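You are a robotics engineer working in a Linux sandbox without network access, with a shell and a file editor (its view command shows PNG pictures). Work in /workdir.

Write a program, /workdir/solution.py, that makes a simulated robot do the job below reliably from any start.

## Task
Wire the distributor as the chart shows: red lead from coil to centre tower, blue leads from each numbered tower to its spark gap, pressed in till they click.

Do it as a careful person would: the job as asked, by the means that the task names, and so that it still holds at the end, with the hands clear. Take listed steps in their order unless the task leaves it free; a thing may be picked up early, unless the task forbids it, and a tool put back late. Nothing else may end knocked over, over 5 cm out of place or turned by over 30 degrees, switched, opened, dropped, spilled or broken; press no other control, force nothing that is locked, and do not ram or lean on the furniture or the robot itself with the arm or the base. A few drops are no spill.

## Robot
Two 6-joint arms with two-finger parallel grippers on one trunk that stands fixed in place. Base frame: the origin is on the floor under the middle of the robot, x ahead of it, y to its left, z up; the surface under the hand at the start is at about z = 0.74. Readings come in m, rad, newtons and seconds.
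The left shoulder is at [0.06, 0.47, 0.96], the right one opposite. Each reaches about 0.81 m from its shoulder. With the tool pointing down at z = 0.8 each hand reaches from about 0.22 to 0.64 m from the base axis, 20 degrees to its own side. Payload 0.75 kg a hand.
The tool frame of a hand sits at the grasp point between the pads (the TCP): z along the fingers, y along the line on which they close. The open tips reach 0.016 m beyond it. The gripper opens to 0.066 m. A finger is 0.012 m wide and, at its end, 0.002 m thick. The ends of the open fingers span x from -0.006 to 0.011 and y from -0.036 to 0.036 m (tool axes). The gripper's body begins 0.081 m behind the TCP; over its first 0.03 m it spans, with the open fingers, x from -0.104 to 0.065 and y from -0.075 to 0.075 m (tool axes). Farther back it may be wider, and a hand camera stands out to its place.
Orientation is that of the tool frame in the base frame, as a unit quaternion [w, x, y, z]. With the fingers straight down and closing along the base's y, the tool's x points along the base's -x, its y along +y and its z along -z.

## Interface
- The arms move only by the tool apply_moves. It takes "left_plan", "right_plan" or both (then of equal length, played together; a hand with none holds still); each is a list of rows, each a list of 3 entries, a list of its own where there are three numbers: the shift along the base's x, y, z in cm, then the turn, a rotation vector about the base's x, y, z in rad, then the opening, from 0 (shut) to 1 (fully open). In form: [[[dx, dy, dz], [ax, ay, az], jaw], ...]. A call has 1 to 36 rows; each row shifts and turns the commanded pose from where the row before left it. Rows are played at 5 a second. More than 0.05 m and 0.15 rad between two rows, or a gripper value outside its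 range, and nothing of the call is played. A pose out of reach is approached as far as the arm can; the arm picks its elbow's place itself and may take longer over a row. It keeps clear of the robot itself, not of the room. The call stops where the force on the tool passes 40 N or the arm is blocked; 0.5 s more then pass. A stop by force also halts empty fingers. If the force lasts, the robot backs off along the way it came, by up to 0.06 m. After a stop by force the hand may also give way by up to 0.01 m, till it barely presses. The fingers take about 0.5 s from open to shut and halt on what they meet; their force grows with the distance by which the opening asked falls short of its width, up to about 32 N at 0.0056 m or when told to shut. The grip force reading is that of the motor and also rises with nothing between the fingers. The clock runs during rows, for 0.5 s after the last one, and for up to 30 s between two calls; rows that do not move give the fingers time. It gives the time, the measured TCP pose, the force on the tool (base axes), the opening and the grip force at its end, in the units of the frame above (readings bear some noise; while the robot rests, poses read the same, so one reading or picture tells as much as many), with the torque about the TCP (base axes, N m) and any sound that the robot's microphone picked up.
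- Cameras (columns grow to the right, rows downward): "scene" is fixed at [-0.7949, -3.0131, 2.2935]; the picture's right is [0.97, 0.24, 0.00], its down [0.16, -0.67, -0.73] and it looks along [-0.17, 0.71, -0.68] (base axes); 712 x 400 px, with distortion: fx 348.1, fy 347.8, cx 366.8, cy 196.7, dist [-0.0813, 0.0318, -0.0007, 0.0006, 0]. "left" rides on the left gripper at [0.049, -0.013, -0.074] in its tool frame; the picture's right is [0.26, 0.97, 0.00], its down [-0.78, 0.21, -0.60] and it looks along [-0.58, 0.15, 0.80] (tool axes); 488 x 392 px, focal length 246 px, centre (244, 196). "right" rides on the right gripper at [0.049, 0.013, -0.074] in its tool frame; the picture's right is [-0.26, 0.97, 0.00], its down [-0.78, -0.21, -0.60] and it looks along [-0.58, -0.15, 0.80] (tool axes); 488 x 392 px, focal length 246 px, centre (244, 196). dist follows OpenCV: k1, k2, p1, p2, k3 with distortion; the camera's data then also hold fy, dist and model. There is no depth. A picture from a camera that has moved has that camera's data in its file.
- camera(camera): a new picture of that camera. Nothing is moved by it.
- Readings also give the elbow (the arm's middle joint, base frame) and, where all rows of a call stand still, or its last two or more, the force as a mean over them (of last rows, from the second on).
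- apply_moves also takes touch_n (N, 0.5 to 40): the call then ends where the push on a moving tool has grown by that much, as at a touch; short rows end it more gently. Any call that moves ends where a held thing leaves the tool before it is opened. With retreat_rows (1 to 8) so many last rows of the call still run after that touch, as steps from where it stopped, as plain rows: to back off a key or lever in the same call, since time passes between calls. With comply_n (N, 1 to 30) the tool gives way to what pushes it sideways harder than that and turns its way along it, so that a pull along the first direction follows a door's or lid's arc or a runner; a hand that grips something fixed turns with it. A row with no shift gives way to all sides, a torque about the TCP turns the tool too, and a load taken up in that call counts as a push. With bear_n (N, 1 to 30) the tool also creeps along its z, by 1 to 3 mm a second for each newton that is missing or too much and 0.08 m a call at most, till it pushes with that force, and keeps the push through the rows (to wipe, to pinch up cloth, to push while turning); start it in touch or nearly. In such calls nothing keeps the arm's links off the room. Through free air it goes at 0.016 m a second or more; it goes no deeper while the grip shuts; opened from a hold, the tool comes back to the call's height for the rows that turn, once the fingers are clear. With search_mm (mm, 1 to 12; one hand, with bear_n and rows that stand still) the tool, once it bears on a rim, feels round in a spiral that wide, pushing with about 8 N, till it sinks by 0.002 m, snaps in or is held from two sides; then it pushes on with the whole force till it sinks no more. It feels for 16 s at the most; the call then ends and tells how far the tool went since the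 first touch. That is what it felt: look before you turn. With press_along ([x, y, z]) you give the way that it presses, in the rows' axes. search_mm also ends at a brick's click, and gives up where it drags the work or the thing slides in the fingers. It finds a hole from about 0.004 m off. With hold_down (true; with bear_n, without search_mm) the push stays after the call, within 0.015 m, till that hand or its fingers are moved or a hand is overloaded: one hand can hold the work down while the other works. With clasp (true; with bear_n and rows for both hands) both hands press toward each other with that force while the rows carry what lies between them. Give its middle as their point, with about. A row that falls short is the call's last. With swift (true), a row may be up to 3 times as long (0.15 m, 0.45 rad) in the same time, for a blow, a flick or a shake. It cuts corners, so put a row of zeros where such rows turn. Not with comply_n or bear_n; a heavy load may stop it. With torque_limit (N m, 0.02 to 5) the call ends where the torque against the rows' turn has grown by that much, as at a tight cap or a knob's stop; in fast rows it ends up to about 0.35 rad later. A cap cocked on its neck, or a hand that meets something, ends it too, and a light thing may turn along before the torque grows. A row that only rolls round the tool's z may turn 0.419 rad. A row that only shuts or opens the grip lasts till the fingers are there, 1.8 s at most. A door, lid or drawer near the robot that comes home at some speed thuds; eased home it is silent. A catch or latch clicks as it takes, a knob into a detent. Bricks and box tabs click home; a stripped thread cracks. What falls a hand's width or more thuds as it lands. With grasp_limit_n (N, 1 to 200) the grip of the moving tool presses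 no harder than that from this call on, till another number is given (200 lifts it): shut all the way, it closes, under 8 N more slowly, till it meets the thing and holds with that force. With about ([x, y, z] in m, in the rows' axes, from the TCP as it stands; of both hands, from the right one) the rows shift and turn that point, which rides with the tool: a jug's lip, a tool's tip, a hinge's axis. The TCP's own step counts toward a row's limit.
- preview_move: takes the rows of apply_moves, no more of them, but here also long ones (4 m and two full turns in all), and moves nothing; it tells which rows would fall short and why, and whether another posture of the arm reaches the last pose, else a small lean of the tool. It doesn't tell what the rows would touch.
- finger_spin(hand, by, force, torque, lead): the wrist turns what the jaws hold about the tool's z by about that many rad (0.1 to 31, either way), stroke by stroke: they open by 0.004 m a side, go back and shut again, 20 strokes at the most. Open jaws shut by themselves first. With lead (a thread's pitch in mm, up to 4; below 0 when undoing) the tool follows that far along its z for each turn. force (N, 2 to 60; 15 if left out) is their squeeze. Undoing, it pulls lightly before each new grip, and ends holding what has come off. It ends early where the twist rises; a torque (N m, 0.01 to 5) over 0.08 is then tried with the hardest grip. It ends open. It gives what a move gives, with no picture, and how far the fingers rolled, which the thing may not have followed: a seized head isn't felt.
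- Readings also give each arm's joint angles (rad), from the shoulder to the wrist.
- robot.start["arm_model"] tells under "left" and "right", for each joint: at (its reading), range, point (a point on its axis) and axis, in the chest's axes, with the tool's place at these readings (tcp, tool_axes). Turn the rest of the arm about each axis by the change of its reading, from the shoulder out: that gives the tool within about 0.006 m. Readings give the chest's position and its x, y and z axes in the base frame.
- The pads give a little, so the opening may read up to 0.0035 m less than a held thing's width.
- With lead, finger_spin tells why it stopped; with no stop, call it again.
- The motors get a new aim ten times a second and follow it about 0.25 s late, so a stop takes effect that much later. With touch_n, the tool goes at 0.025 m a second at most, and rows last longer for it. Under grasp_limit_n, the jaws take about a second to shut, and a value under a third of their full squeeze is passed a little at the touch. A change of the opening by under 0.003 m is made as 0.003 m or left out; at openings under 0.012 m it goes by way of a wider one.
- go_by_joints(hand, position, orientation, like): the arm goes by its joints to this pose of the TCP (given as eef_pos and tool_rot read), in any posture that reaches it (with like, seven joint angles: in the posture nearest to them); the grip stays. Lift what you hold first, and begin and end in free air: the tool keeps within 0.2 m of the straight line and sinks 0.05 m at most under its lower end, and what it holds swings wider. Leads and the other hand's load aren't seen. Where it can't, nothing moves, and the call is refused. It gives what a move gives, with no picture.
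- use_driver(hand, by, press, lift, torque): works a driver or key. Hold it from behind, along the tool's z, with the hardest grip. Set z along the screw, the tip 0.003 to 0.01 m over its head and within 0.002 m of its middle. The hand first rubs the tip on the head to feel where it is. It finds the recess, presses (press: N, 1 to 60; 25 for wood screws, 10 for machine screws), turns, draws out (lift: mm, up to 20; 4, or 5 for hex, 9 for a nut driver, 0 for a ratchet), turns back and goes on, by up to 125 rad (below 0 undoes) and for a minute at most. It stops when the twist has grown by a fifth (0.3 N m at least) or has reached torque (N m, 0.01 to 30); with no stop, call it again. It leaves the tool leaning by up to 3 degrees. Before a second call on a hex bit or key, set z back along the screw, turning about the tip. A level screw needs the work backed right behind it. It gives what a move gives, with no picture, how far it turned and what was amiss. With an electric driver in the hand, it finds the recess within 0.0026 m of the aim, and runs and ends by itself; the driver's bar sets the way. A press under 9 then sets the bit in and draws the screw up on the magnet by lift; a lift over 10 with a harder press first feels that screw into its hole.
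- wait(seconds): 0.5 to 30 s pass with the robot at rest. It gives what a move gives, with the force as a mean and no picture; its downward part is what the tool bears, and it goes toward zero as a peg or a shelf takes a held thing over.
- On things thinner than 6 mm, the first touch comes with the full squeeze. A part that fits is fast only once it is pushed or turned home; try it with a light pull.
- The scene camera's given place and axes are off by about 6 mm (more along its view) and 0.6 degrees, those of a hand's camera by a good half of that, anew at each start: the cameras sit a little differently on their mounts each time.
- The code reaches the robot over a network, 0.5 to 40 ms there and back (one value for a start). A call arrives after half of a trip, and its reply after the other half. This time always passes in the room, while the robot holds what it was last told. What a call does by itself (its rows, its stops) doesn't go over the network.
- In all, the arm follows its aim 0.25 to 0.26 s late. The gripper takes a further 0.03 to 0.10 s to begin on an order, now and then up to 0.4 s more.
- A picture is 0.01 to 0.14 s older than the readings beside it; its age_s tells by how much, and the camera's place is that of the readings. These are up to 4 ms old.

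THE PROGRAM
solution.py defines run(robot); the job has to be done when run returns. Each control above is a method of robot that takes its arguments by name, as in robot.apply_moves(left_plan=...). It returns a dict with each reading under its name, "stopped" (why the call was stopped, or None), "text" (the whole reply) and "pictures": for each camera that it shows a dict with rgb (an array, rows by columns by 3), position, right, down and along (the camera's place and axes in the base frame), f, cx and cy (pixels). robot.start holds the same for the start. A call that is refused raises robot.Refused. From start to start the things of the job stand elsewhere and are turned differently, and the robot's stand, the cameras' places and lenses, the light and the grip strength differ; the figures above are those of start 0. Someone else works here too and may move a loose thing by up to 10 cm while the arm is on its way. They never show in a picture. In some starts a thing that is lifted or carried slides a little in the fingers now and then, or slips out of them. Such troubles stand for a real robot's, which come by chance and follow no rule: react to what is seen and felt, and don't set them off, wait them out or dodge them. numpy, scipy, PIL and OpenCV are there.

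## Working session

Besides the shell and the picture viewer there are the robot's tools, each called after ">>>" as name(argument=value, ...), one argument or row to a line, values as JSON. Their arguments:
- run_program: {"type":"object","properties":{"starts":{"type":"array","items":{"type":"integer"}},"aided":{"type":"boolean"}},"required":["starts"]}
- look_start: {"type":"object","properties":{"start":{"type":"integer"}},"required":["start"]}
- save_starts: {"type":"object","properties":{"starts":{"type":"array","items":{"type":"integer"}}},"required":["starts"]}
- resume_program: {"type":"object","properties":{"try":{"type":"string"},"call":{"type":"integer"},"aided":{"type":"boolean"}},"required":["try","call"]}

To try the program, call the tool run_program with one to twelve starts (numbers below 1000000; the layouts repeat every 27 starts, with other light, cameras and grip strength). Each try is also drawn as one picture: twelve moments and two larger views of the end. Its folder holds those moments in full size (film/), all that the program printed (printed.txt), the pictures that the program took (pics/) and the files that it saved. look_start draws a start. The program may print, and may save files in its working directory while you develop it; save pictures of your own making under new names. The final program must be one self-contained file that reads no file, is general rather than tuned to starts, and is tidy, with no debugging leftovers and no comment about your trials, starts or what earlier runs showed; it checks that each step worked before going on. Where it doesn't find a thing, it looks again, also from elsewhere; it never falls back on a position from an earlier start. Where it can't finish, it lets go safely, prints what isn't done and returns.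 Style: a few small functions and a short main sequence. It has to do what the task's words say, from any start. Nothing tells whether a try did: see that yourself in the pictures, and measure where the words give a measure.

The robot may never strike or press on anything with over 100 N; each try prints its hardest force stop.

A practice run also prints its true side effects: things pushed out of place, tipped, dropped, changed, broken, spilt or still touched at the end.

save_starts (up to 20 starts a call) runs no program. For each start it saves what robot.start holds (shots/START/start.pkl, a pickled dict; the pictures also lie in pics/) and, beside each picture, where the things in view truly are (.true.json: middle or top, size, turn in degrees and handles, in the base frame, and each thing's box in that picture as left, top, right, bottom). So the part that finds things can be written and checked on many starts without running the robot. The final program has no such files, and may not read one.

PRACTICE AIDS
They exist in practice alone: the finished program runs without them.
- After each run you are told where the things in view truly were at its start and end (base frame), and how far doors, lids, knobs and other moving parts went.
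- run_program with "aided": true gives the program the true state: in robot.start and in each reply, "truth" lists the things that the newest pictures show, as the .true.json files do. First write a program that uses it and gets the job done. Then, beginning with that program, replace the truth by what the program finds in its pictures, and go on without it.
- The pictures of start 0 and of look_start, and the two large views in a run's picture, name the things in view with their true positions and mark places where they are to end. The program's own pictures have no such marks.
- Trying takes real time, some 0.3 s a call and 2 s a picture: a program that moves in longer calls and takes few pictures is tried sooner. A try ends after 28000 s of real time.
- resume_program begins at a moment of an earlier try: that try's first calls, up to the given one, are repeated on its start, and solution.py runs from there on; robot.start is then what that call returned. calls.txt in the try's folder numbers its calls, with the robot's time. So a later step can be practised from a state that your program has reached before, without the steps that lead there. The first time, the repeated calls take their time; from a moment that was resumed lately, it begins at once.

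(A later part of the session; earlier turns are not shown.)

```bash
cd /workdir && sed -n 480,980p solution.py
```

```text
    return paths[scores.argmax(), 2:] - boot.tip


# ---------------------------------------------------------------- the arms

UPPER_ARM, FOREARM, HAND = np.array([0.06, 0, 0.3]), 0.3, 0.2
TIPS = np.array([0.01, 0, 0.015])
FOLDED = 0.12                                                     # any nearer, the wrist would meet the shoulder
JOINT_LOW = np.array([-3.0, -1.75, 0.36, -2.75, 0.14, -2.9])
JOINT_HIGH = np.array([3.0, 1.2, 3.0, 2.75, 2.15, 2.9])
SLACK = np.array([0.003, 0.0145, 0.0075, 0.005, 0.005, 0.004])    # how far friction lets a joint trail its aim
SAG = np.array([0, 0.021, 0.007, 0, 0, 0])                        # how far the weight takes it past its aim
STIFFNESS = np.array([300, 240, 260, 90, 90, 90])                 # N m per rad
FULL_OPENING = 0.066
# Balls that fill a finger and the rest of the left hand: x, y, z in the tool's frame and radius, in mm.
FINGER = np.array([(6, 1, 13, 2.5), (0, 1, 13, 2.5), (9, 3, 1, 3.5), (-2, 3, 1, 3.5), (13, 4.5, -13, 5), (-6, 4.5, -14, 5),
                   (16, 6, -25, 6.5), (-12, 6, -28, 6.5), (19, 7.5, -36, 8), (23, 9, -49, 10), (-20, 9, -50, 10),
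                   (0, 9, -52, 10), (12, 10, -70, 12), (-12, 10, -70, 12)]) * MM
PALM = np.array([*[(x, y, -89, 13) for x in (-9, 9) for y in np.linspace(-64, 64, 8)],
                 *[(x, y, -83, 6) for x in (-16, 16) for y in (-71, 71)],
                 *[(-97, y, z, 10) for y in (-14, 14) for z in (-94, -130)],
                 (0, 0, -120, 26), (0, 0, -160, 33), (0, 0, -200, 35), (54, -13, -79, 14), (33, -9, -88, 8),
                 (-42, 0, -115, 18), (-80, 0, -112, 28), (3, 0, -14, 8), (0, 0, -36, 10), (0, 0, -60, 10)]) * MM


class Arm:
    """One arm, moved in joint space; q holds its joint angles, corrected by the calibration."""

    def __init__(self, robot, name):
        self.robot, self.name, self.side = robot, name, 1 if name == "left" else -1
        self.shoulder = np.array([0.06, 0.47 * self.side, 0.96])
        self.signs = np.array([-self.side, 1, 1, -self.side, 1, -self.side])
        self.errors = np.zeros(12)                                # joint zeros, camera's shift, camera's turn
        self.read(robot.start if f"{name}_width" in robot.start else robot.wait(seconds=0.5))
        self.slack, self.sag, self.correction = SLACK, SAG, np.zeros(3)
        self.aim, self.lag = self.reading - SAG, np.zeros(6)
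        self.opening, self.snaps, self.trail = self.width, 0, []
        self.mount = self.held = None

    def read(self, reply):
        self.reply = reply
        self.reading = np.array(reply[f"{self.name}_joint angles"])[[0, 1, 3, 4, 5, 6]] * self.signs
        self.width, self.squeeze = reply[f"{self.name}_width"], reply[f"{self.name}_grip_force"]
        self.force = np.array(reply[f"{self.name}_contact_force"])
        self.torque = np.array(reply[f"{self.name}_wrist_torque"])

    @property
    def q(self):
        return self.reading + self.errors[:6]

    def pose(self, q=None):
        q = self.q if q is None else q
        upper = turn(EZ * q[0]) @ turn(EY * q[1])
        fore = upper @ turn(EY * q[2])
        axes = fore @ turn(EZ * q[3]) @ turn(EY * q[4]) @ turn(EZ * q[5])
        return self.shoulder + upper @ UPPER_ARM + FOREARM * fore[:, 2] + HAND * axes[:, 2], axes

    def stretch(self, point, axes):
        return np.linalg.norm(point - HAND * axes[:, 2] - self.shoulder)

    def solve(self, point, axes):
        """The joint angles for a tool pose, or None. The wrist is always bent the same way, so it never flips."""
        wrist, span, upper = point - HAND * axes[:, 2] - self.shoulder, self.stretch(point, axes), np.linalg.norm(UPPER_ARM)
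        if span > 0.602 or np.hypot(*wrist[:2]) < FOLDED:
            return None
        crook = np.arctan2(UPPER_ARM[0], UPPER_ARM[2])
        shoulder = np.arccos(wrist[2] / span) - np.arccos((upper ** 2 + span ** 2 - FOREARM ** 2) / (2 * upper * span)) - crook
        elbow = np.pi - np.arccos((upper ** 2 + FOREARM ** 2 - span ** 2) / (2 * upper * FOREARM)) + crook
        m = (turn(EZ * bearing(wrist)) @ turn(EY * (shoulder + elbow))).T @ axes
        q = np.array([bearing(wrist), shoulder, elbow, np.arctan2(m[1, 2], m[0, 2]),
                      np.arccos(np.clip(m[2, 2], -1, 1)), np.arctan2(m[2, 1], -m[2, 0])])
        return q if (q > JOINT_LOW).all() and (q < JOINT_HIGH).all() else None

    def place(self, offset, q=None):
        """Where a point is that rides with the tool."""
        point, axes = self.pose(q)
        return point + axes @ offset

    def jacobian(self, offset, q=None, joints=6):
        """How a point that rides with the tool moves with each joint."""
        q = self.q if q is None else q
        return (np.array([self.place(offset, q + step) for step in 1e-5 * np.eye(6)[:joints]]) - self.place(offset, q)).T / 1e-5

    def path(self, start, goal, speed=1.0):
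        """Joint angles on the way between two: the wrist turns evenly while the fingertips go straight."""
        first, last = self.place(TIPS, start), self.place(TIPS, goal)
        count = int(max(np.linalg.norm(last - first) / 0.014, np.abs(goal - start).max() / 0.05) / speed) + 1
        path, swing = [], min(abs(goal[3] - start[3]), 2.6)
        for share in (1 - np.cos(np.linspace(0, np.pi, count + 1)[1:])) / 2:
            q = start + share * (goal - start)
            q[4] = max(q[4] * np.cos(swing / 2) / np.cos((share - 0.5) * swing), JOINT_LOW[4])
            for _ in range(3):
                slope = self.jacobian(TIPS, q, 3)
                miss = first + share * (last - first) - self.place(TIPS, q)
                miss += max(FOLDED - (self.place(-HAND * EZ, q) + miss - self.shoulder) @ level(q[0]), 0) * level(q[0])
                q[:3] += np.linalg.solve(slope.T @ slope + 0.002 * np.eye(3), slope.T @ miss)
            path.append(np.clip(q, JOINT_LOW, JOINT_HIGH))
        return path[:-1] + [goal]

    def rows(self, step):
        """Moves the joints' aims by a step; gives it as one row, or as several where it is too long for that."""
        for parts in range(1, 200):
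            poses = [self.pose(self.aim + share * step) for share in np.linspace(0, 1, parts + 1)]
            moves = np.array([(100 * (p1 - p0), turn_of(r1 @ r0.T)) for (p0, r0), (p1, r1) in zip(poses, poses[1:])])
            if (np.linalg.norm(moves, axis=2) < [4.2, 0.13]).all():
                break
        self.aim = self.aim + step
        return [[*move, float(np.clip(self.opening / FULL_OPENING, 0, 1))] for move in moves.tolist()]

    def command(self, steps, rest=1, **options):
        """Plays steps of the joints' aims, and counts the snaps that are heard meanwhile."""
        rows = [row for step in list(steps) + [np.zeros(6)] * rest for row in self.rows(step)]
        for first in range(0, len(rows), 36):
            self.read(self.robot.apply_moves(**{f"{self.name}_plan": rows[first:first + 36]}, **options))
            text = self.reply["text"]
            self.snaps += bool(re.search(r"^heard.*(snap|click)", text, re.M))
            short = any(float(m) > 0.004 or float(rad) > 0.02 for m, rad in re.findall(r"short by ([\d.]+) m and ([\d.]+) rad", text))
            if short or self.reply["stopped"] or "commanded pose is now" in text:
                self.aim, self.lag = self.reading - self.sag * short, np.minimum(self.sag, self.slack)
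                raise Trouble(f"the {self.name} arm did not get through its move ({self.reply['stopped'] or 'fell short'})")

    def take_up(self, change):
        """The step of the aims that makes this change of the joints in spite of their slack."""
        slack = np.where(np.abs(change) > 2e-4, self.slack * np.sign(change) - self.lag, 0)
        self.lag = self.lag + slack
        return change + slack

    def feel_slack(self):
        """Rocks the joints a little in free air to learn their slack and sag in this posture."""
        trails = []
        for way in np.array([[1, 1, -1, 1, 1, 1], [-1, -1, 1, -1, -1, -1]]):
            self.command([(self.reading - self.sag + way * (1.3 * SLACK + 0.004) - self.aim) / 3] * 3)
            trails.append(self.aim - self.reading)
        self.sag, self.lag = -(trails[0] + trails[1]) / 2, (trails[1] - trails[0]) / 2
        self.slack = np.clip(np.abs(self.lag), 0.4 * SLACK, 1.6 * SLACK)

    def relax(self):
        """Takes the load off the hand without moving it."""
        self.lag = np.zeros(6)
        self.command([(self.reading - self.sag - self.aim) / 3] * 3)

    def follow(self, path):
        self.trail += path
        self.command([self.take_up(step) for step in np.diff([self.q, *path], axis=0)])

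    def retrace(self):
        """Goes back the way it came, to where the boot was taken."""
        self.follow(self.trail[np.abs(self.trail - self.q).max(axis=1).argmin()::-1])

    def move(self, q, speed=1.0):
        self.follow(self.path(self.q, q, speed))

    def reset(self, point, axes):
        """Goes to a pose in free air from any posture, and so learns exactly where the joints are aimed."""
        q, (*xyz, w) = self.solve(point, axes), Rotation.from_matrix(axes).as_quat()
        try:
            self.read(self.robot.go_by_joints(hand=self.name, position=point.tolist(), orientation=[w, *xyz],
                                              like=np.insert(q * self.signs, 2, 0).tolist()))
        except self.robot.Refused as refusal:
            raise Trouble(f"the {self.name} arm can't go to its rest: {refusal}")
        self.aim = q
        self.lag = np.clip(q + self.sag - self.reading, -self.slack, self.slack)

    def go(self, point, axes=None, speed=1.0, within=0.006):
        q = self.solve(point, self.pose()[1] if axes is None else axes)
        if q is None:
            raise Trouble(f"the {self.name} arm can't reach {point.round(2)}")
        for _ in range(3):
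            self.move(q, speed)
            if np.linalg.norm(self.pose()[0] - point) < within:
                break
            if np.linalg.norm(self.force) > 16:
                raise Trouble(f"something is in the {self.name} hand's way")

    def shift(self, vector, offset=np.zeros(3)):
        """A small move of a point that rides with the tool, by the three big joints; one that overshoots has less slack."""
        change = np.r_[np.linalg.solve(self.jacobian(offset)[:, :3], vector), 0, 0, 0]
        goal, reverses = self.q + change, self.lag * change < 0
        self.move(goal, 0.5)
        self.slack = np.clip(self.slack - 0.4 * reverses * np.sign(change) * (self.q - goal), 0.25 * SLACK, self.slack)
        self.lag = np.clip(self.lag, -self.slack, self.slack)

    def lean(self, spin, offset):
        """A small turn about a point that rides with the tool, as far as the wrist can make it without swinging round."""
        def misfit(q):
            return np.r_[10 * (self.place(offset, q) - self.place(offset)), turn_of(self.pose(q)[1] @ axes.T), 0.055 * (q - self.q)]

        axes, bounds = turn(spin) @ self.pose()[1], (np.minimum(JOINT_LOW, self.q - 0.001), np.maximum(JOINT_HIGH, self.q + 0.001))
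        self.move(least_squares(misfit, self.q, bounds=bounds, max_nfev=20).x, 0.4)

    def lower(self, distance, offset):
        """Lets a point that rides with the tool down by the shoulder alone."""
        change = np.zeros(6)
        change[1] = -distance / self.jacobian(offset)[2, 1]
        step = self.take_up(change)
        step[[0, 2]] = -self.lag[[0, 2]]
        self.lag[[0, 2]] = 0
        self.command([step - change] + [change / 3] * 3)

    def grip(self, opening, **options):
        self.opening = opening
        self.command([], rest=3, **options)

    def release(self, opening):
        self.held = None
        self.grip(opening)

    def has_boot(self):
        return 0.011 < self.width < 0.019

    def camera_pose(self, reading, errors):
        point, axes = self.pose(reading + errors[:6])
        return point + axes @ (self.mount[0] + errors[6:9]), axes @ turn(errors[9:]) @ self.mount[1]

    def look(self):
        view = View(self.robot.camera(camera=self.name)["pictures"][self.name])
        if self.mount is None:
            w, *xyz = self.reply[f"{self.name}_tool_rot"]
            axes = Rotation.from_quat([*xyz, w]).as_matrix()
            self.mount = axes.T @ (view.eye - self.reply[f"{self.name}_eef_pos"]), axes.T @ view.axes
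        view.eye, view.axes = self.camera_pose(self.reading, self.errors)
        return view

    def seen_pose(self, view):
        """The tool's pose as it follows from a view whose camera pose has been corrected."""
        axes = view.axes @ (turn(self.errors[9:]) @ self.mount[1]).T
        return view.eye - axes @ (self.mount[0] + self.errors[6:9]), axes

    def watch_pose(self, point, heading, pitch, distance):
        """A tool pose that shows a point just beyond the fingertips."""
        axes = tool_axes(heading, pitch)
        return point - axes @ (np.array([0.0485, -0.013 * self.side, -0.074])
                               + distance * unit(np.array([-0.3, 0.1 * self.side, 0.95]))), axes

    def balls(self, point, axes, opening):
        """The hand as balls: centres and radii."""
        fingers = FINGER + [0, opening / 2, 0, 0]
        balls = np.vstack([fingers, fingers * [1, -1, 1, 1], PALM * [1, self.side, 1, 1]])
        return point + balls[:, :3] @ axes.T, balls[:, 3]

# ---------------------------------------------------------------- the bench

# Further things to keep clear of, as boxes in the board's frame: the vacuum can and the chart's place.
KEEP_OUT = np.array([[(24, -82, 50), (73, -30, 100)], [(150, -350, 0), (400, 350, 80)], [(185, -350, 0), (400, 350, 270)]]) * MM
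TABLE_EDGES = 0.25, 0.6            # before the board's middle, and on either side of it
STAND = np.array([0.177, 0.84])    # x and z of the front edge of the plate that carries the arms

Lead = namedtuple("Lead", "hand colour sockets")
LEADS = [Lead("left", "red", ("coil", "centre tower")),
         *[Lead("left" if n == 1 else "right", "blue", (f"gap {n}", f"tower {n}")) for n in (1, 2, 3, 4)]]

# How a cable rises from a boot: share of the way to the other socket, height over this one in mm, and stiffness.
LEGS = {"gap": [(0, 40, 1), (0, 85, 1), (-0.02, 130, 0.6), (-0.02, 175, 0.4), (0.04, 208, 0.35), (0.2, 222, 0.35), (0.45, 205, 0.35)],
        "tower": [(0, 40, 1), (0.03, 70, 1), (0.17, 100, 0.7), (0.36, 122, 0.4), (0.55, 142, 0.35)],
        "coil": [(0, 40, 1), (0.04, 85, 1), (0.15, 125, 0.5), (0.3, 165, 0.35), (0.5, 195, 0.35)]}
LEGS["centre"] = LEGS["coil"]


@lru_cache
def obstacles(plugged):
    """The board's round parts with the boots in these sockets, points on their cables and how stiff each point is."""
    parts, cables = [ROUND_PARTS / MM], [np.zeros((0, 4))]
    for name, other in [ends for lead in LEADS for ends in (lead.sockets, lead.sockets[::-1]) if ends[0] in plugged]:
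        (x, y, z), (x1, y1, _) = SOCKETS[name], SOCKETS[other]
        parts += [(x, y, 0, z + 27, 8, 8), (x, y, 0, z + 42, 5, 5)]
        leg = np.array([(x + share * (x1 - x), y + share * (y1 - y), z + rise, stiff) for share, rise, stiff in LEGS[name.split()[0]]])
        cables += [np.linspace(a, b, 2, endpoint=False) for a, b in zip(leg, leg[1:])] + [leg[-1]]
    cables = np.vstack(cables)
    return np.vstack(parts) * MM, cables[:, :3] * MM, cables[:, 3]


class Bench:
    """The arms, the board and the sockets that hold a boot."""

    def __init__(self, robot):
        self.arms = self.left, self.right = Arm(robot, "left"), Arm(robot, "right")
        self.board = self.chart = self.busy = self.watcher = None
        self.sightings, self.plugged = [], ()
        self.lying, self.awkward, self.dropped = [], [], False
        self.side = 0     # of the held boot's fellow: 1 is to the left, 0 unknown
        self.slung = 0    # the end of the gripper's rail over which the held lead hangs, if any
        self.grabs = 0    # attempts at a lying boot since one was last taken
        self.begin(LEADS[0])

    def begin(self, lead):
        self.lead, self.choice, self.failed = lead, (None, None), []
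        self.expected = self.doubtful = None
        self.rejections, self.patience, self.sought = 0, np.inf, False

    def other(self, arm):
        return self.left if arm is self.right else self.right

    def anchor(self):
        """Where the lead in hand is plugged in, while that is so at one end only; else None."""
        ends = [self.board.socket(name) for name in self.lead.sockets if name in self.plugged]
        return ends[0] if len(ends) == 1 else None

    def is_stray(self, boot):
        """A boot flat on the table is taken for another lead's, unless the one sought is near and was looked for in vain."""
        flat = boot.at(0.027)[2] < TABLE + 0.018 and boot.axis[2] < 0.45
        return (flat and self.anchor() is not None and self.lead in LEADS[1:-1]
                and not (self.sought and np.linalg.norm(boot.at(0.027) - self.anchor()) < 0.25))

    def seated(self):
        return [Boot(self.board.socket(name) - PIN * EZ, EZ) for name in self.plugged]

    def heading(self, arm, degrees):
        """A direction, counted from the board's x away from the arm's own side."""
        return self.board.yaw - degrees * DEG * arm.side

    def failures(self, kind, vector, within):
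        """How often a choice like this has ended in a mishap."""
        return sum(np.linalg.norm(vector - other) < within for other_kind, other in self.failed if other_kind == kind)

    def clearances(self, centres, radii=0.0):
        """How far each ball is from the board, the boots in it and the chart."""
        p, parts = self.board.local(centres)[:, None], obstacles(self.plugged)[0]
        to_parts = np.maximum(np.hypot(p[..., 0] - parts[:, 0], p[..., 1] - parts[:, 1]) - (parts[:, 4] + parts[:, 5]) / 2, 0)
        to_parts = np.hypot(to_parts, np.maximum(p[..., 2] - parts[:, 3], 0))
        boxes = np.vstack([BOXES, KEEP_OUT])
        to_boxes = np.linalg.norm(np.maximum(np.maximum(boxes[:, 0] - p, p - boxes[:, 1]), 0), axis=2)
        return np.minimum(to_parts.min(axis=1), to_boxes.min(axis=1)) - radii

    def room(self, centres, radii):
        """How far some balls are from the board, the table and the robot's stand."""
        to_stand = np.linalg.norm(np.maximum(centres[:, ::2] - STAND, 0), axis=1)
        return (np.minimum.reduce([self.clearances(centres), centres[:, 2] - TABLE + 0.008, to_stand]) - radii).min()

    def need_room(self, arm, point, axes, opening):
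        if self.room(*arm.balls(point, axes, opening)) < -0.004:
            raise Trouble(f"there is no room for the {arm.name} hand")

    def snag(self, centres, radii):
        """How badly some balls run into the cables that are in, from 0 to 1."""
        _, points, stiffness = obstacles(self.plugged)
        gaps = (cdist(points, self.board.local(centres)) - radii).min(axis=1)
        return (0.8 * stiffness * ramp(gaps, 0.012, -0.015) + 0.2 * ramp(gaps, 0.06, 0) ** 2).max(initial=0)

    def strain(self, arm, point, axes, opening, room=0.003):
        """How awkward a tool pose is: 0 when it is easy, above 10 when it is out of the question."""
        q = arm.solve(point, axes)
        if q is None:
            return 100.0
        balls = arm.balls(point, axes, opening)
        return float(4 * ramp(arm.stretch(point, axes), 0.58, 0.602) + 3 * ramp(q[4], 0.35, 0.14) + 3 * ramp(abs(q[3]), 2.4, 2.75)
                     + 8 * max(0.0, 1 - self.room(*balls) / room) ** 2 + 8 * self.snag(*balls))

    def easiest(self, arm, choices, room=0.003, swing=0.0, opening=None):
        """Of some (cost, pose, ...), the one with the least cost, strain and turning of the forearm."""
        def total(choice):
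            q = arm.solve(*choice[1])
            if q is None:
                return np.inf
            return choice[0] + self.strain(arm, *choice[1], opening or max(arm.opening, arm.width), room) + swing * abs(q - arm.q)[3]

        return min(choices, key=total)

    def nearly(self, arm, point, axes, step=0.07):
        """A pose, leaned a little where that suits the wrist better."""
        return self.easiest(arm, [((abs(lean) + abs(veer)) / step, (point, turn(EZ * veer) @ turn(axes[:, 1] * lean) @ axes))
                                  for lean in np.arange(-3, 4) * step for veer in np.arange(-3, 4) * step], 0.002, 1.0)[1]

    def free_loop(self):
        """Points on the cable of a lead that is half in."""
        stops = [self.expected.at(0.06), self.expected.at(0.22), self.anchor() + 0.2 * EZ]
        return np.vstack([np.linspace(a, b, 7) for a, b in zip(stops, stops[1:])])

    def leeway(self, arm, q):
        """How far the hand and its boot are from the board and the cables, and a lead that is half in from being taut."""
        (centres, radii), slack = arm.balls(*arm.pose(q), arm.opening if arm.held is None else arm.width), 1
        if arm.held is not None:
            boot = [arm.place(arm.held.at(s), q) for s in (0, 0.02, 0.04)]
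            centres, radii = np.vstack([centres, boot]), np.r_[radii, 0, 0.008, 0.008]
            if self.anchor() is not None:
                slack = (0.2 if self.lead.colour == "red" else 0.26) - np.linalg.norm(boot[1] - self.anchor())
        elif arm is self.busy and self.expected and self.anchor() is not None:
            slack = (cdist(self.free_loop(), centres) - radii).min() - 0.02
        return min(self.room(centres, radii), 0.015) - 0.03 * self.snag(centres, radii) + 0.3 * min(slack, 0)

    def travel(self, arm, point, axes, speed=1.5, within=0.02):
        """Goes to a pose by the shortest way that leaves enough leeway: straight, or lifted and drawn back at its ends."""
        ends = [arm.pose(), (point, axes)]
        goal = arm.solve(point, axes)
        if goal is None:
            raise Trouble(f"the {arm.name} arm can't reach {point.round(2)}")
        ways = []
        for lift, *backs in ((0,), (0, 0, 0), (0.03, 0, 0), (0, 0.05, 0.05), (0.02, 0.11), (0.04, 0.05, 0.05), (0.02, 0, 0.11),
                             (0.02, 0.11, 0.11), (0.08, 0.15), (0.1, 0.05, 0.05), (0.02, 0.18, 0.18), (0.1, 0.15, 0.15)):
            vias = [arm.solve(np.r_[p[:2], max(ends[0][0][2], point[2]) + lift] - back * level(bearing(a[:, 2] - a[:, 0])), a)
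                    for (p, a), back in zip(ends, backs)]
            stops = [arm.q, *[via for via in vias if via is not None], goal]
            path = [q for a, b in zip(stops, stops[1:]) for q in arm.path(a, b, speed)]
            tips = np.array([arm.place(TIPS, q) for q in path])
            wanted = np.minimum.reduce([np.full(len(path), 0.015)] + [
                self.leeway(arm, q) + 0.2 * np.linalg.norm(tips - arm.place(TIPS, q), axis=1) for q in (arm.q, goal)])
            ways.append((min([self.leeway(arm, q) for q in path] - wanted) - 0.0002 * len(ways), path))
            if ways[-1][0] > -0.004:
                break
        margin, path = max(ways, key=lambda way: way[0])
        arm.follow(path)
        if np.linalg.norm(arm.pose()[0] - point) > within:
            arm.go(point, axes, 0.6, within)

    def park_pose(self, arm):
        return np.array([0.26, 0.47 * arm.side, 1.04]), tool_axes(-0.3 * arm.side, 15 * DEG)

    def park(self, arm):
        self.travel(arm, *self.park_pose(arm))
        arm.opening = FULL_OPENING
        arm.reset(*self.park_pose(arm))

    def use(self, arm):
        """Makes this the arm that works, and gets the other out of its way."""
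        if self.busy not in (None, arm):
            self.travel(self.busy, *self.park_pose(self.busy), 2)
        self.busy = arm

    def dismiss_watcher(self):
        watcher, self.watcher = self.watcher, None
        if watcher:
            self.travel(watcher, *self.park_pose(watcher), 2)

    def calibrate(self, viewer, latest):
        """Adds a view, given in the board's frame, and fits the board's place, the joints' zeros and the cameras' mounts anew."""
        self.sightings.append((viewer, viewer.reading, latest))
        spread = np.tile(np.repeat([0.04, 0.002, 0.004], [6, 3, 3]), 2)

        def misfit(x):
            board, errors = Board(*x[:3]), {self.left: x[3:15], self.right: x[15:]}
            rows = []
            for arm, reading, view in self.sightings:
                eye, axes = arm.camera_pose(reading, errors[arm])
                rows += [(board.world(view.eye) - eye) / MM, turn_of(board.axes @ view.axes @ axes.T) / (0.2 * DEG)]
            return np.r_[np.concatenate(rows), x[3:] / spread, x[2] / 0.2]

        start = np.r_[self.board.origin[:2], self.board.yaw, self.left.errors, self.right.errors]
        x = least_squares(misfit, start, loss="soft_l1", f_scale=2, x_scale=0.01, max_nfev=15).x
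        self.board, self.left.errors, self.right.errors = Board(*x[:3]), x[3:15], x[15:]

    def find_board(self, arm):
        """Looks for the board without knowing where it is, from several places if need be."""
        for y, heading in ((0.16, -20), (0.05, -10), (0.28, -25), (0.05, -30), (0.14, -40)):
            y = arm.side * np.clip(y + (self.board.origin[1] * arm.side if self.board else 0), 0, 0.4)
            arm.go(np.array([0.26, y, 1.06]), tool_axes(heading * arm.side * DEG, 8 * DEG), 1.5, 0.03)
            view = arm.look()
            agree, eye, axes = search_board(view)
            if agree > 280:
                if self.board is None:
                    yaw = turn_of(view.axes @ axes.T)[2]
                    self.board = Board(*(view.eye - turn(EZ * yaw) @ eye)[:2], yaw)
                view.eye, view.axes = eye, axes
                return self.calibrate(arm, view)
        raise Trouble("the board is nowhere to be seen")

    def survey(self):
        """Finds the board and the chart, and calibrates each arm by looking at the board from several sides."""
        for arm in self.arms:
            arm.reset(*self.park_pose(arm))
            arm.feel_slack()
        for arm in self.arms:
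            self.find_board(arm)
            for heading, pitch, distance in ((50, -10, 0.36), (35, 30, 0.31), (5, 50, 0.31), (45, 55, 0.30), (80, 45, 0.32)):
                pose = arm.watch_pose(self.board.world(np.array([0, 0, 0.08])),
                                      self.heading(arm, heading), pitch * DEG, distance)
                if self.strain(arm, *pose, FULL_OPENING, 0.04) < 7:
                    self.travel(arm, *pose, 2)
                    view = arm.look()
                    _, pixels, normals = self.board.edges(view)
                    (du, dv), _ = view.best_shift(pixels, normals, 30)
                    view.axes = view.axes @ turn(np.array([dv, -du, 0]) / view.f)
                    if self.board.align(view, (8, 6, 5, 4, 3, 2, 2)) > 230:
                        view.eye, view.axes = self.board.local(view.eye), self.board.axes.T @ view.axes
                        self.calibrate(arm, view)
            self.park(arm)
        self.chart = self.board.world(find_chart([view for *_, view in self.sightings]))
        self.sightings.clear()

    def close_look(self, arm):
        """A view from near the board, with the camera's pose corrected by the board's edges: afresh, or as last time."""
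        view = arm.look()
        points, pixels, normals = self.board.edges(view)
        eye, axes, view.agree, view.board, fits = view.eye, view.axes, 0, self.board, []
        if len(points) > 30:
            (du, dv), _ = view.best_shift(pixels, normals, 12)
            distance = np.median((points - eye) @ axes[:, 2])
            for shift in (-axes @ np.array([du, dv, 0]) * distance / view.f, arm.correction):
                view.eye, view.axes = eye + shift, axes
                fits.append((self.board.align(view, (5, 4, 3, 2, 2), 0.002, 0.008), view.eye, view.axes))
            view.agree, view.eye, view.axes = max(fits, key=lambda fit: fit[0])
            arm.correction = view.eye - eye + distance * (view.axes - axes)[:, 2]
        return view

    def aim_at(self, arm, point, heading, pitch, distance):
        """Turns the open hand's camera to a point, from about this side; tells whether it could."""
        arm.opening = FULL_OPENING
        pose = self.easiest(arm, [((abs(veer) + abs(lean)) * 4, arm.watch_pose(point, heading + veer, pitch + lean, distance + back))
                                  for veer in np.arange(-4, 5) * 0.15 for lean in np.arange(-3, 3) * 0.15 for back in (0, 0.04)],
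                            0.02, 0.3)[1]
        with suppress(Trouble):
            if self.strain(arm, *pose, FULL_OPENING, 0.02) < 7:
                self.travel(arm, *pose)
```

```bash
cd /workdir && sed -n 980,1400p solution.py
```

```text
                self.travel(arm, *pose)
                return True
        return False

# ---------------------------------------------------------------- holding a boot

TILT = 38 * DEG        # the fingers slant toward the pin, so that the camera sees it and the hand clears the posts
TILTS = np.array([22, 30, 38]) * DEG
BENDS = np.arange(-50, 51) * DEG
GRIP_AT = 0.032        # from the pin's tip
LOOP_AT = 0.225        # how far a lying blue lead reaches from its pins


def grip_pose(boot, toward, tilt, depth=None):
    """The tool pose that takes a boot from a given side; the boot's axis passes depth beyond the TCP."""
    depth = depth or 0.008 + 0.003 * ramp(boot.axis[2], 0.7, 0.4)
    toward = unit(toward - (toward @ boot.axis) * boot.axis)
    z = np.cos(tilt) * toward - np.sin(tilt) * boot.axis
    x = -np.cos(tilt) * boot.axis - np.sin(tilt) * toward
    return boot.at(GRIP_AT) - depth * z, np.c_[x, np.cross(z, x), z]


def carried(boot, point, axes):
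    return Boot(point + axes @ boot.tip, axes @ boot.axis, boot.colour, boot.tail @ axes.T)


def in_tool(boot, point, axes):
    return Boot((boot.tip - point) @ axes, boot.axis @ axes, boot.colour, boot.tail @ axes)


def carry_pose(held, tip, axis, toward):
    """The tool pose that gives the held boot this place and axis, with the hand looking toward a direction."""
    forward = unit(np.cross(EY, held.axis))
    forward *= np.sign(forward[2])
    axes = np.c_[toward, np.cross(axis, toward), axis] @ np.c_[forward, np.cross(held.axis, forward), held.axis].T
    return tip - axes @ held.tip, axes


def upright_pose(held, tip, heading):
    return carry_pose(held, tip, EZ, level(heading))


def refind(view, boot, spread, belief, least=0.45, others=()):
    """Finds a boot again near where it is expected, without taking one of the others for it."""
    sight = unit(boot.at(0.027) - view.eye)
    across = unit(np.cross(boot.axis, sight))
    count = int(spread / 0.002)
    middles = grid(boot.at(0.027), (across * 0.002, count), (np.cross(sight, across) * 0.002, count), (sight * 0.008, 1))
    guesses = best_boots(view, middles, fan(boot.axis, sight, 5 * DEG, 3 + count // 4), 0.08, 3)
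    guesses = [Boot(guess.tip, guess.axis, boot.colour) for guess in guesses] + [boot]
    fits = [guess.fitted([view], belief) for guess in guesses]
    fits = [fit for fit in fits if fit.agree >= least and not any(fit.overlaps(other, view.eye) for other in others)]
    if not fits:
        raise Trouble("the boot is not where it was expected")
    return max(fits, key=lambda fit: fit.agree - np.linalg.norm(fit.at(0.027) - boot.at(0.027)) * 5)


def measure_held(arm, view, pin_free=True):
    """Where the boot sits in the fingers now. A pull on the cable can pivot it there, which only a free pin shows."""
    if not arm.has_boot():
        raise Trouble("there is no boot between the fingers")
    point, axes = arm.seen_pose(view)
    last, fits = carried(arm.held, point, axes), []
    for swing in np.array([0, -15, 15, -30, 30] if pin_free else [0]) * DEG:
        before = last.moved(np.r_[0, 0, 0, swing * axes[:, 1]])

        def belief(boot):
            return np.r_[(boot.at(GRIP_AT) - point) @ axes[:, 1] / 0.003, (boot.at(0.027) - before.at(0.027)) / 0.003,
                         (boot.axis - before.axis) @ axes / ([0.1, 0.03, 0.1] if swing else 0.03)]

        with suppress(Trouble):
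            fits.append(refind(view, before, 0.012, belief, least=0.25))
    if not fits:
        raise Trouble("the boot in the fingers can't be made out")
    boot = max(fits, key=lambda fit: fit.agree - 0.6 * np.linalg.norm(fit.axis - last.axis))
    arm.held = in_tool(boot, point, axes)
    return boot


def shut_on(arm, boot, pose):
    """Shuts the fingers on a boot that lies between them, and checks the grip; one with the fingertips only is taken anew."""
    opening = arm.opening
    for _ in range(3):
        arm.grip(0)
        arm.held, arm.trail = in_tool(boot, *pose), [arm.q]
        arm.held.tip[1] = 0
        boot = measure_held(arm, arm.look())
        grip = arm.held.at(GRIP_AT) - 0.01 * EZ
        if abs(grip @ arm.held.axis) > 0.007:
            break
        if grip[2] < 0.005:
            return
        arm.release(opening)
        arm.shift(0.8 * pose[1] @ (grip * [1, 0, 1]))
        pose = arm.pose()
    raise Trouble("the boot sits badly in the fingers")


# ---------------------------------------------------------------- boots that lie on the table

def lying(boot):
    return [boot.axis[2] / 0.08, (boot.at(0.027)[2] - TABLE - 0.008) / 0.006]


def clutter(view, boot):
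    """How much lies across the boot or where the fingers have to go."""
    maps, across = colour_maps(view), unit(np.cross(EZ, boot.axis))
    beside = [grid(boot.at(0.028) + 0.0145 * side * across, (boot.axis * 0.003, 4), (across * 0.002, 1)) for side in (1, -1)]
    upon = grid(boot.at(0.025), (boot.axis * 0.002, 10))
    return (sum(sample(maps, view.project(spots)[None])[0][:, [0, 2, 3]].max(axis=1).mean() for spots in beside)
            + 3 * sample(maps, view.project(upon)[None])[0][:, 2:].max(axis=1).mean())


def blue_beside(bench, view, boot):
    """How much blue cable lies on and round a boot; the board's plate is blue too, and left out."""
    spots = grid(boot.at(0.027), (boot.axis * 0.003, 10), (unit(np.cross(EZ, boot.axis)) * 0.003, 4))
    return (sample(colour_maps(view), view.project(spots)[None])[0][:, 3] * (bench.clearances(spots) > 0.015)).mean()


def cable_fan(view, boot):
    """For each of BENDS, how much cable lies on a line that leaves the boot at that angle."""
    lines = [boot.at(0.054) + np.outer(np.arange(0.01, 0.15, 0.004), level(bearing(boot.axis) + angle)) for angle in BENDS]
    cable = sample(colour_maps(view), view.project(np.array(lines) * [1, 1, 0] + (TABLE + 0.004) * EZ))
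    return np.convolve(cable[..., 2 if boot.colour == "red" else 3].sum(axis=1), [1, 2, 1], "same")


def lying_boots_in(bench, view, centre):
    for guess in best_boots(view, grid(centre, (EX * 0.003, 80), (EY * 0.003, 90)), fan(EX, EZ, 10 * DEG, 18), 0.2, 10):
        boot = guess.fitted([view], lying, (3, 2, 2))
        if boot.agree > 0.5 and bench.clearances(boot.at(0.027)[None])[0] > 0:
            boot.clutter, boot.cable = clutter(view, boot), cable_fan(view, boot)
            boot.tangled = boot.colour == "red" and blue_beside(bench, view, boot) > 0.05
            yield boot


def boots_on_table(bench, arm, x=0.22):
    """Looks over the table on this arm's side and before the board."""
    boots, distinct = [], []
    arm.opening = FULL_OPENING
    for offset in (0.46, 0.31, 0.14):
        y = np.clip(bench.board.origin[1] + offset * arm.side, -0.52, 0.52)
        bench.travel(arm, *bench.nearly(arm, np.array([x, y, 1.02]), tool_axes(0, 4 * DEG)), 2)
        boots += lying_boots_in(bench, arm.look(), np.array([x + 0.15, y, TABLE + 0.009]))
    for boot in sorted(boots, key=lambda b: -b.agree):
        same = [other for other in distinct if np.linalg.norm(boot.at(0.027) - other.at(0.027)) < 0.013]
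        if same:
            same[0].cable = np.maximum(same[0].cable, boot.cable)
        else:
            distinct.append(boot)
    return distinct


Lie = namedtuple("Lie", "fellow side bend untidy crossed")    # side of the fellow boot and bend of the lead are positive to the left


def how_they_lie(boots):
    """Pairs the boots by their places; gives for each how its lead lies."""
    def mismatch(pair):
        a, b = pair
        gap = b.tip - a.tip
        return abs(np.linalg.norm(gap) - 0.044) / 0.02 + abs(gap @ unit(a.axis + b.axis)) / 0.015 + np.linalg.norm(a.axis - b.axis) / 0.2

    def leg(boot):
        return boot.at(np.arange(0, 0.21, 0.01)[:, None])

    lies = {}
    for a, b in sorted(combinations(boots, 2), key=mismatch):
        if a.colour == b.colour and a not in lies and b not in lies and np.linalg.norm(a.tip - b.tip) < 0.12:
            crossed = any(cdist((leg(a) + leg(b)) / 2, leg(other)).min() < 0.02 for other in boots if other not in (a, b))
            for one, other in ((a, b), (b, a)):
                side = np.sign(np.cross(one.axis, other.at(0.04) - one.at(0.04))[2])
                lies[one] = Lie(other, side, BENDS[(a.cable + b.cable).argmax()], min(mismatch((a, b)), 4), crossed)
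    return {boot: lies.get(boot, Lie(None, 0, 0, 4, True)) for boot in boots}


def table_grip(boot, tilt):
    """The grip on a lying boot that brings the fingertips just down to the table."""
    return grip_pose(boot, -EZ, tilt, 0.016 + 0.006 * np.tan(abs(tilt)) - 0.0075 / np.cos(tilt))


def pick_up(bench, arm, boot, tilt, others):
    """Takes hold of a boot on the table; the fingers go down midway between it and its neighbours."""
    gap = min([np.linalg.norm(other.at(s) - boot.at(GRIP_AT)) for other in others if other is not boot
               for s in (0.015, 0.025, 0.035)] + [0.03])
    point, axes = table_grip(boot, tilt)
    arm.opening = 0.05
    bench.travel(arm, *bench.nearly(arm, point + 0.15 * EZ, axes), 2)
    for height, spread, arm.opening in ((0.07, 0.016, 0.05), (0.025, 0.008, max(gap - 0.002, 0.021))):
        arm.go(point + height * EZ, axes, 1, 0.004)
        boot = refind(arm.look(), boot, spread, lying)
        point, axes = table_grip(boot, tilt)
    arm.go(point + 0.012 * EZ, axes, 0.5, 0.0015)
    arm.shift(point - arm.pose()[0])
    shut_on(arm, boot, (point, axes))


def take_cable(bench, arm, point, axes):
    """Comes along the fingers to a pose at a cable, and shuts them on it."""
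    bench.need_room(arm, point, axes, arm.opening)
    bench.travel(arm, *bench.nearly(arm, point - 0.06 * axes[:, 2], axes))
    for back in (0.012, 0):
        arm.go(point - back * axes[:, 2], axes, 0.6, 0.004)
    arm.grip(0)
    if not 0.002 < arm.width < 0.016:
        raise Trouble("the fingers missed the cable")


def shift_lead(bench, arm, boot):
    """Drags a lead along the table by its cable, as its boot can't be taken where it lies."""
    arm.opening, spot = 0.05, boot.at(0.11) * [1, 1, 0] + (TABLE + 0.004) * EZ
    bench.travel(arm, *bench.nearly(arm, spot + 0.1 * EZ - 0.03 * boot.axis, tool_axes(bearing(boot.axis), 0)))
    view, middles = arm.look(), grid(spot, (np.cross(EZ, boot.axis) * 0.002, 18))
    pieces = np.array([middle + np.outer(np.linspace(-0.018, 0.018, 7), level(bearing(boot.axis) + bend))
                       for middle in middles for bend in BENDS[::10]])
    cable = sample(cv2.blur(colour_maps(view), (9, 9)), view.project(pieces))[..., 2 if boot.colour == "red" else 3]
    piece = pieces[cable.sum(axis=1).argmax()]
    point, axes = bench.nearly(arm, piece[3] + 0.012 * EZ, tool_axes(bearing(piece[-1] - piece[0]), 0))
    arm.opening = 0.024
    take_cable(bench, arm, point, axes)
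    point = point + [0.07 * np.sign(0.33 - boot.tip[0]), 0, 0.012]
    arm.go(*bench.nearly(arm, point, axes), 0.5, 0.02)
    arm.release(0.03)
    arm.go(*bench.nearly(arm, point + 0.1 * EZ, axes), 1, 0.03)


def draped(bench, boot, lie):
    """Whether a lying boot's lead may reach onto the board."""
    legs = [end.at(s) for end in (boot, lie.fellow or boot) for s in np.arange(0, 0.2, 0.02)]
    return bench.clearances(np.array(legs) + 0.035 * EZ).min() < 0.02


def lift_lead(bench, arm, boot, lie):
    """Draws the lead out from under what may lie on it, unless it could catch on a post, and lifts it;
    one that lay across another is lifted so high that the other slides off."""
    point, axes = arm.pose()
    drawn = point - np.clip(point[0] - 0.27, 0, 0.08) * level(bearing(boot.axis))
    if not draped(bench, boot, lie) and all(bench.room(*arm.balls(spot + 0.025 * EZ, axes, arm.width)) > 0.01 for spot in np.linspace(point, drawn, 4)):
        point = drawn
        arm.go(*bench.nearly(arm, point + 0.025 * EZ, axes), 0.6, 0.02)
    arm.go(*bench.nearly(arm, point + 0.05 * EZ, axes), 0.6, 0.02)
    bench.travel(arm, *bench.easiest(arm, [(abs(x - 0.33) * 20, (np.array([x, point[1], 0.98]), axes))
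                                           for x in np.arange(0.2, 0.5, 0.02)])[1], 1.2)
    if lie.crossed:
        aloft = np.array([0.3, bench.board.origin[1] + 0.31 * arm.side, 1.16])
        bench.travel(arm, *bench.nearly(arm, aloft, tool_axes(0, -25 * DEG)))


def put_down(bench, arm):
    """Lays the held lead on the freest part of the table on this arm's side; set down steeply, its legs don't cross.
    One that is slung over the gripper's rail is rolled off it and set down flat."""
    def crowding(tip):
        mine = grid(tip + [0.1, 0.035 * bench.side, 0], (EX * 0.025, 4), (EY * 0.0175, 2 if bench.side else 4))
        gaps = [np.linalg.norm(mine - boot.at(s), axis=1).min() for boot in bench.lying for s in np.arange(0, 0.22, 0.02)]
        aside = (mine[:, 1] - bench.board.origin[1]) * arm.side
        return (5 * ramp(min(gaps, default=1), 0.04, 0) + 0.3 * sum(gap < 0.015 for gap in gaps) + abs(tip[0] - 0.26) * 10
                + abs(aside.min() - 0.26) + 30 * ramp(aside.min(), 0.2, 0.16) + 1000 * max(aside.max() + 0.08 - TABLE_EDGES[1], 0))

    tips = [np.array([x, y, TABLE + 0.013]) for x in (0.22, 0.26, 0.3, 0.34) for y in np.arange(0, 0.57, 0.02) * arm.side
            if x > bench.board.origin[0] - TABLE_EDGES[0] + 0.01]
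    _, (point, axes), tip = bench.easiest(arm, [(crowding(tip), carry_pose(arm.held, tip, EX, -EZ), tip) for tip in tips])
    slopes = [(-slope / 20, turn(-EY * slope * DEG)) for slope in ([0] if bench.slung else range(0, 76, 15))]
    if bench.slung:
        arm.move(np.clip(arm.q - [0, 0, 0, 0, 0, 1.6 * bench.slung], JOINT_LOW, JOINT_HIGH), 2)
    for height in (0.2, 0.06):
        above = tip + [0, -0.015 * bench.side, height]
        bench.travel(arm, *bench.easiest(arm, [(cost, carry_pose(arm.held, above, spin[:, 0], -spin[:, 2])) for cost, spin in slopes])[1], 1.2)
    arm.go(*bench.nearly(arm, point + 0.04 * EZ, axes), 1, 0.008)
    for height in (0.028, 0.018, 0.009, 0):
        if arm.force[2] < 9:
            arm.go(point + height * EZ, axes, 0.7, 1)
    bench.choice = "boot", arm.place(arm.held.tip)
    arm.release(0.03)
    arm.go(*bench.nearly(arm, point + 0.12 * EZ, axes), 1, 0.03)


# ---------------------------------------------------------------- a lead that is caught under the chart

def pinned(bench, arm, boot):
    """Whether a lying boot's lead reaches the chart and its two legs vanish there."""
    along, loop = unit(bench.chart[1] - bench.chart[0]), boot.at(LOOP_AT) * [1, 1, 0] + (TABLE + 0.004) * EZ
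    offset = loop - bench.chart[:2].mean(axis=0)
    if (boot.colour == "red" or abs(offset @ along) > 0.245 or np.cross(offset, along)[2] < -0.045
            or not bench.aim_at(arm, loop, bearing(boot.axis), 0, 0.3)):
        return False
    view = arm.look()
    patches = cv2.connectedComponents(np.uint8(colour_maps(view)[..., 3] > 0.1))[1]
    arc = view.project(loop - 0.055 * np.array(fan(level(bearing(boot.axis)), EZ, DEG, 75)))
    met = patches[tuple(np.clip(arc, 0, view.size - 1).astype(int).T[::-1])]
    met = np.max([np.roll(met, step) for step in range(5)], axis=0)
    legs = met[(met > 0) & (np.diff(met, prepend=0) != 0)]
    return len(legs) == len(set(legs)) > 1


@contextmanager
def chart_held(bench, arm):
    """Holds the chart by its edge, and gives the way in which it may be pulled. Fingers that have to come
    at a slant would turn it, so they shut only till it jams, and the pull has to wedge it in further."""
    foot, top = bench.chart[[1, 2] if arm is bench.left else [0, 3]]
    inward, down = unit(bench.chart[0] - bench.chart[1]) * arm.side, unit(foot - top)
    point, square = foot - 0.125 * down + 0.02 * inward - 0.012 * EX, np.c_[down, np.cross(inward, down), inward] @ turn(EY * 0.2)
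    slant, axes = min(((slant, turn(EZ * slant * arm.side) @ square) for slant in np.arange(6, 38, 2) * DEG),
                      key=lambda way: arm.solve(point + 0.002 * EX, way[1]) is None)
    bench.watcher, arm.opening = arm, FULL_OPENING
    bench.travel(arm, point - 0.08 * inward - 0.01 * EX, axes)
    try:
        arm.go(point, axes, 0.6)
        arm.grip(0.02)
        arm.grip(0, grasp_limit_n=6)
        arm.grip(arm.width - 0.0045 if slant > 15 * DEG else 0, grasp_limit_n=200)
        if arm.width < 0.0015:
            raise Trouble("the fingers missed the chart")
        yield unit(inward + (0.5 if slant > 15 * DEG else 0.12) * np.cross(inward, EZ) * arm.side)
    finally:
        arm.command([])
        arm.go(point, axes, 0.6, 1)
        arm.grip(FULL_OPENING)
        arm.go(point - 0.08 * axes[:, 2], axes, 1, 0.03)
    bench.dismiss_watcher()


def tug(arm, point, axes, way):
    """Pulls ever harder, circling a little, till what held the lead gives way; tells how far it has come."""
    distance, most = 0.01, 0
    for step in range(36):
        wiggle = 0.02 * (EZ - turn(way * step * np.pi / 2) @ EZ) * (most > 8 or EZ)
        arm.go(point + distance * way + wiggle, axes, 0.4, 1)
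        arm.command([], rest=5)
        pull = -arm.force @ way
        if pull < 0.5 * most - 2 or pull < 3 and distance > 0.05:
            return distance
        distance, most = distance + np.clip(0.0015 * (13 + 0.25 * step - pull), 0, 0.015), max(most, pull)
    return 0


def unpin(bench, arm, boot):
    """Draws a lead sideways out from under the chart by its outer boot, while the other hand holds the chart."""
    pick_up(bench, arm, boot, TILTS[0], bench.lying)
    (point, axes), loop = arm.pose(), arm.place(arm.held.at(LOOP_AT))
    with chart_held(bench, bench.other(arm)) as way:
        spins = [turn(EZ * share * wrap(bearing(way) - bearing(point - loop))) for share in (0, 1 / 3, 2 / 3, 1)]
        arc = [(loop + spin @ (point - loop) + 0.01 * EZ, spin @ axes) for spin in spins]
        gained = 0
        with suppress(Trouble):
            for pose in arc:
                arm.go(*pose, 0.6, 0.03)
            gained = tug(arm, *arc[-1], way)
        for point, axes in arc[:0:-1]:
            with suppress(Trouble):
                arm.go(point + gained * way, axes, 0.6, 0.03)
        arm.release(0.03)
    arm.go(*bench.nearly(arm, arm.pose()[0] + 0.12 * EZ, axes), 1, 0.03)
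    bench.park(bench.other(arm))
    bench.park(arm)


# ---------------------------------------------------------------- boots that hang or lean anywhere

def loose_boots_in(bench, view, centre, radius, colour, known):
    """What one view shows of boots near a point, other than those known."""
    ahead = level(bearing(centre - view.eye))
    sight, across, count = unit(centre - view.eye), np.cross(EZ, ahead), int(radius / 0.003)
    middles = grid(centre, (sight * 0.025, count // 9), (across * 0.003, count), (np.cross(sight, across) * 0.003, count))
    middles = middles[(np.linalg.norm(middles - centre, axis=1) < radius) & (middles[:, 2] > TABLE - 0.01)]
    axes = [unit(axis + slant * sight) for axis in fan(across, sight, 9 * DEG, 20) for slant in (0, -0.8)]
    guesses = [guess for guess in best_boots(view, middles, axes, 0.1, 24)
               if guess.colour == colour and not any(guess.overlaps(boot, view.eye) for boot in known)]
    boots = []
    for guess in guesses[:8]:
        boot = guess.fitted([view], lambda b: (b.axis - guess.axis) / 0.4)
        boot.score, boot.eye, boot.pixel = likeness(view, boot), view.eye, view.project(boot.at(0.03))
        boots.append(boot)
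    return [boot for boot in boots if boot.score > 0.6]


def triangulated(first, second):
    """The boot in space that fits two sightings best, scored by them and by how well they agree."""
    def misses(step):
        boot = first.moved(step)
        return np.concatenate([np.cross(unit(seen.at(s) - seen.eye), boot.at(s) - seen.eye) / 0.007
                               for seen in (first, second) for s in (0.002, 0.052)] + [step[3:] * 0.2])

    fit = least_squares(misses, np.zeros(6), x_scale=[0.01] * 3 + [0.3] * 3, max_nfev=20)
    boot = first.moved(fit.x)
    boot.score = first.score + second.score - np.linalg.norm(fit.fun)
    return boot


def locate(bench, views, centre, radius, colour, known):
    """Takes one view after another till two of them agree on a loose boot; else gives a plain single sighting, or None."""
    def merit(boot):
        witnesses = sum(boot.overlaps(other, other.eye) and boot.axis @ other.axis > 0.6 for other in seen)
        return boot.score + 0.4 * max(witnesses - 2, 0)

    def best(boots, least):
        boots = [boot for boot in boots if merit(boot) > least and np.linalg.norm(boot.at(0.027) - centre) < radius
                 and bench.room(boot.at(0.027)[None], 0) > 0 and boot.tip[2] > TABLE - 0.012 and not bench.is_stray(boot)
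                 and all(np.linalg.norm(boot.at(0.027) - other.at(0.027)) > 0.012 for other in known)]
        return max(boots, key=lambda boot: merit(boot) - 4 * np.linalg.norm(boot.at(0.027) - centre), default=None)

    taken, seen, pairs, boot = [], [], [], None
    for view in views:
        new = loose_boots_in(bench, view, centre, radius, colour, known)
        for a, b in product(seen, new):
            if np.linalg.norm(a.pixel - b.pixel) < 2.5:    # what keeps its place in the picture is background
                a.score = b.score = -9
        pairs += [triangulated(a, b) for a, b in product(seen, new) if unit(a.tip - a.eye) @ unit(b.tip - b.eye) < 0.97]
        taken, seen = taken + [view], seen + new
        if boot := best(pairs, max(2.6 - 0.2 * len(taken), 1.6) - 0.6 * bench.sought):
            boot.tail = trace_cable(boot, taken)
            break
    return boot or best(seen, 1.3)


def find_loose(bench, arm, centre, radius, colour, heading):
    """Looks for a loose boot near a point; one found from afar is looked at again from nearby."""
    def views():
        for veer, pitch in ((20, 48), (-20, 48), (0, 15), (55, 45), (-55, 45)):
            if bench.aim_at(arm, centre, heading - veer * DEG * arm.side, pitch * DEG - (radius > 0.15) * 0.4, 0.12 + np.clip(radius, 0.07, 0.2)):
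                yield bench.close_look(arm)

    bench.use(arm)
```

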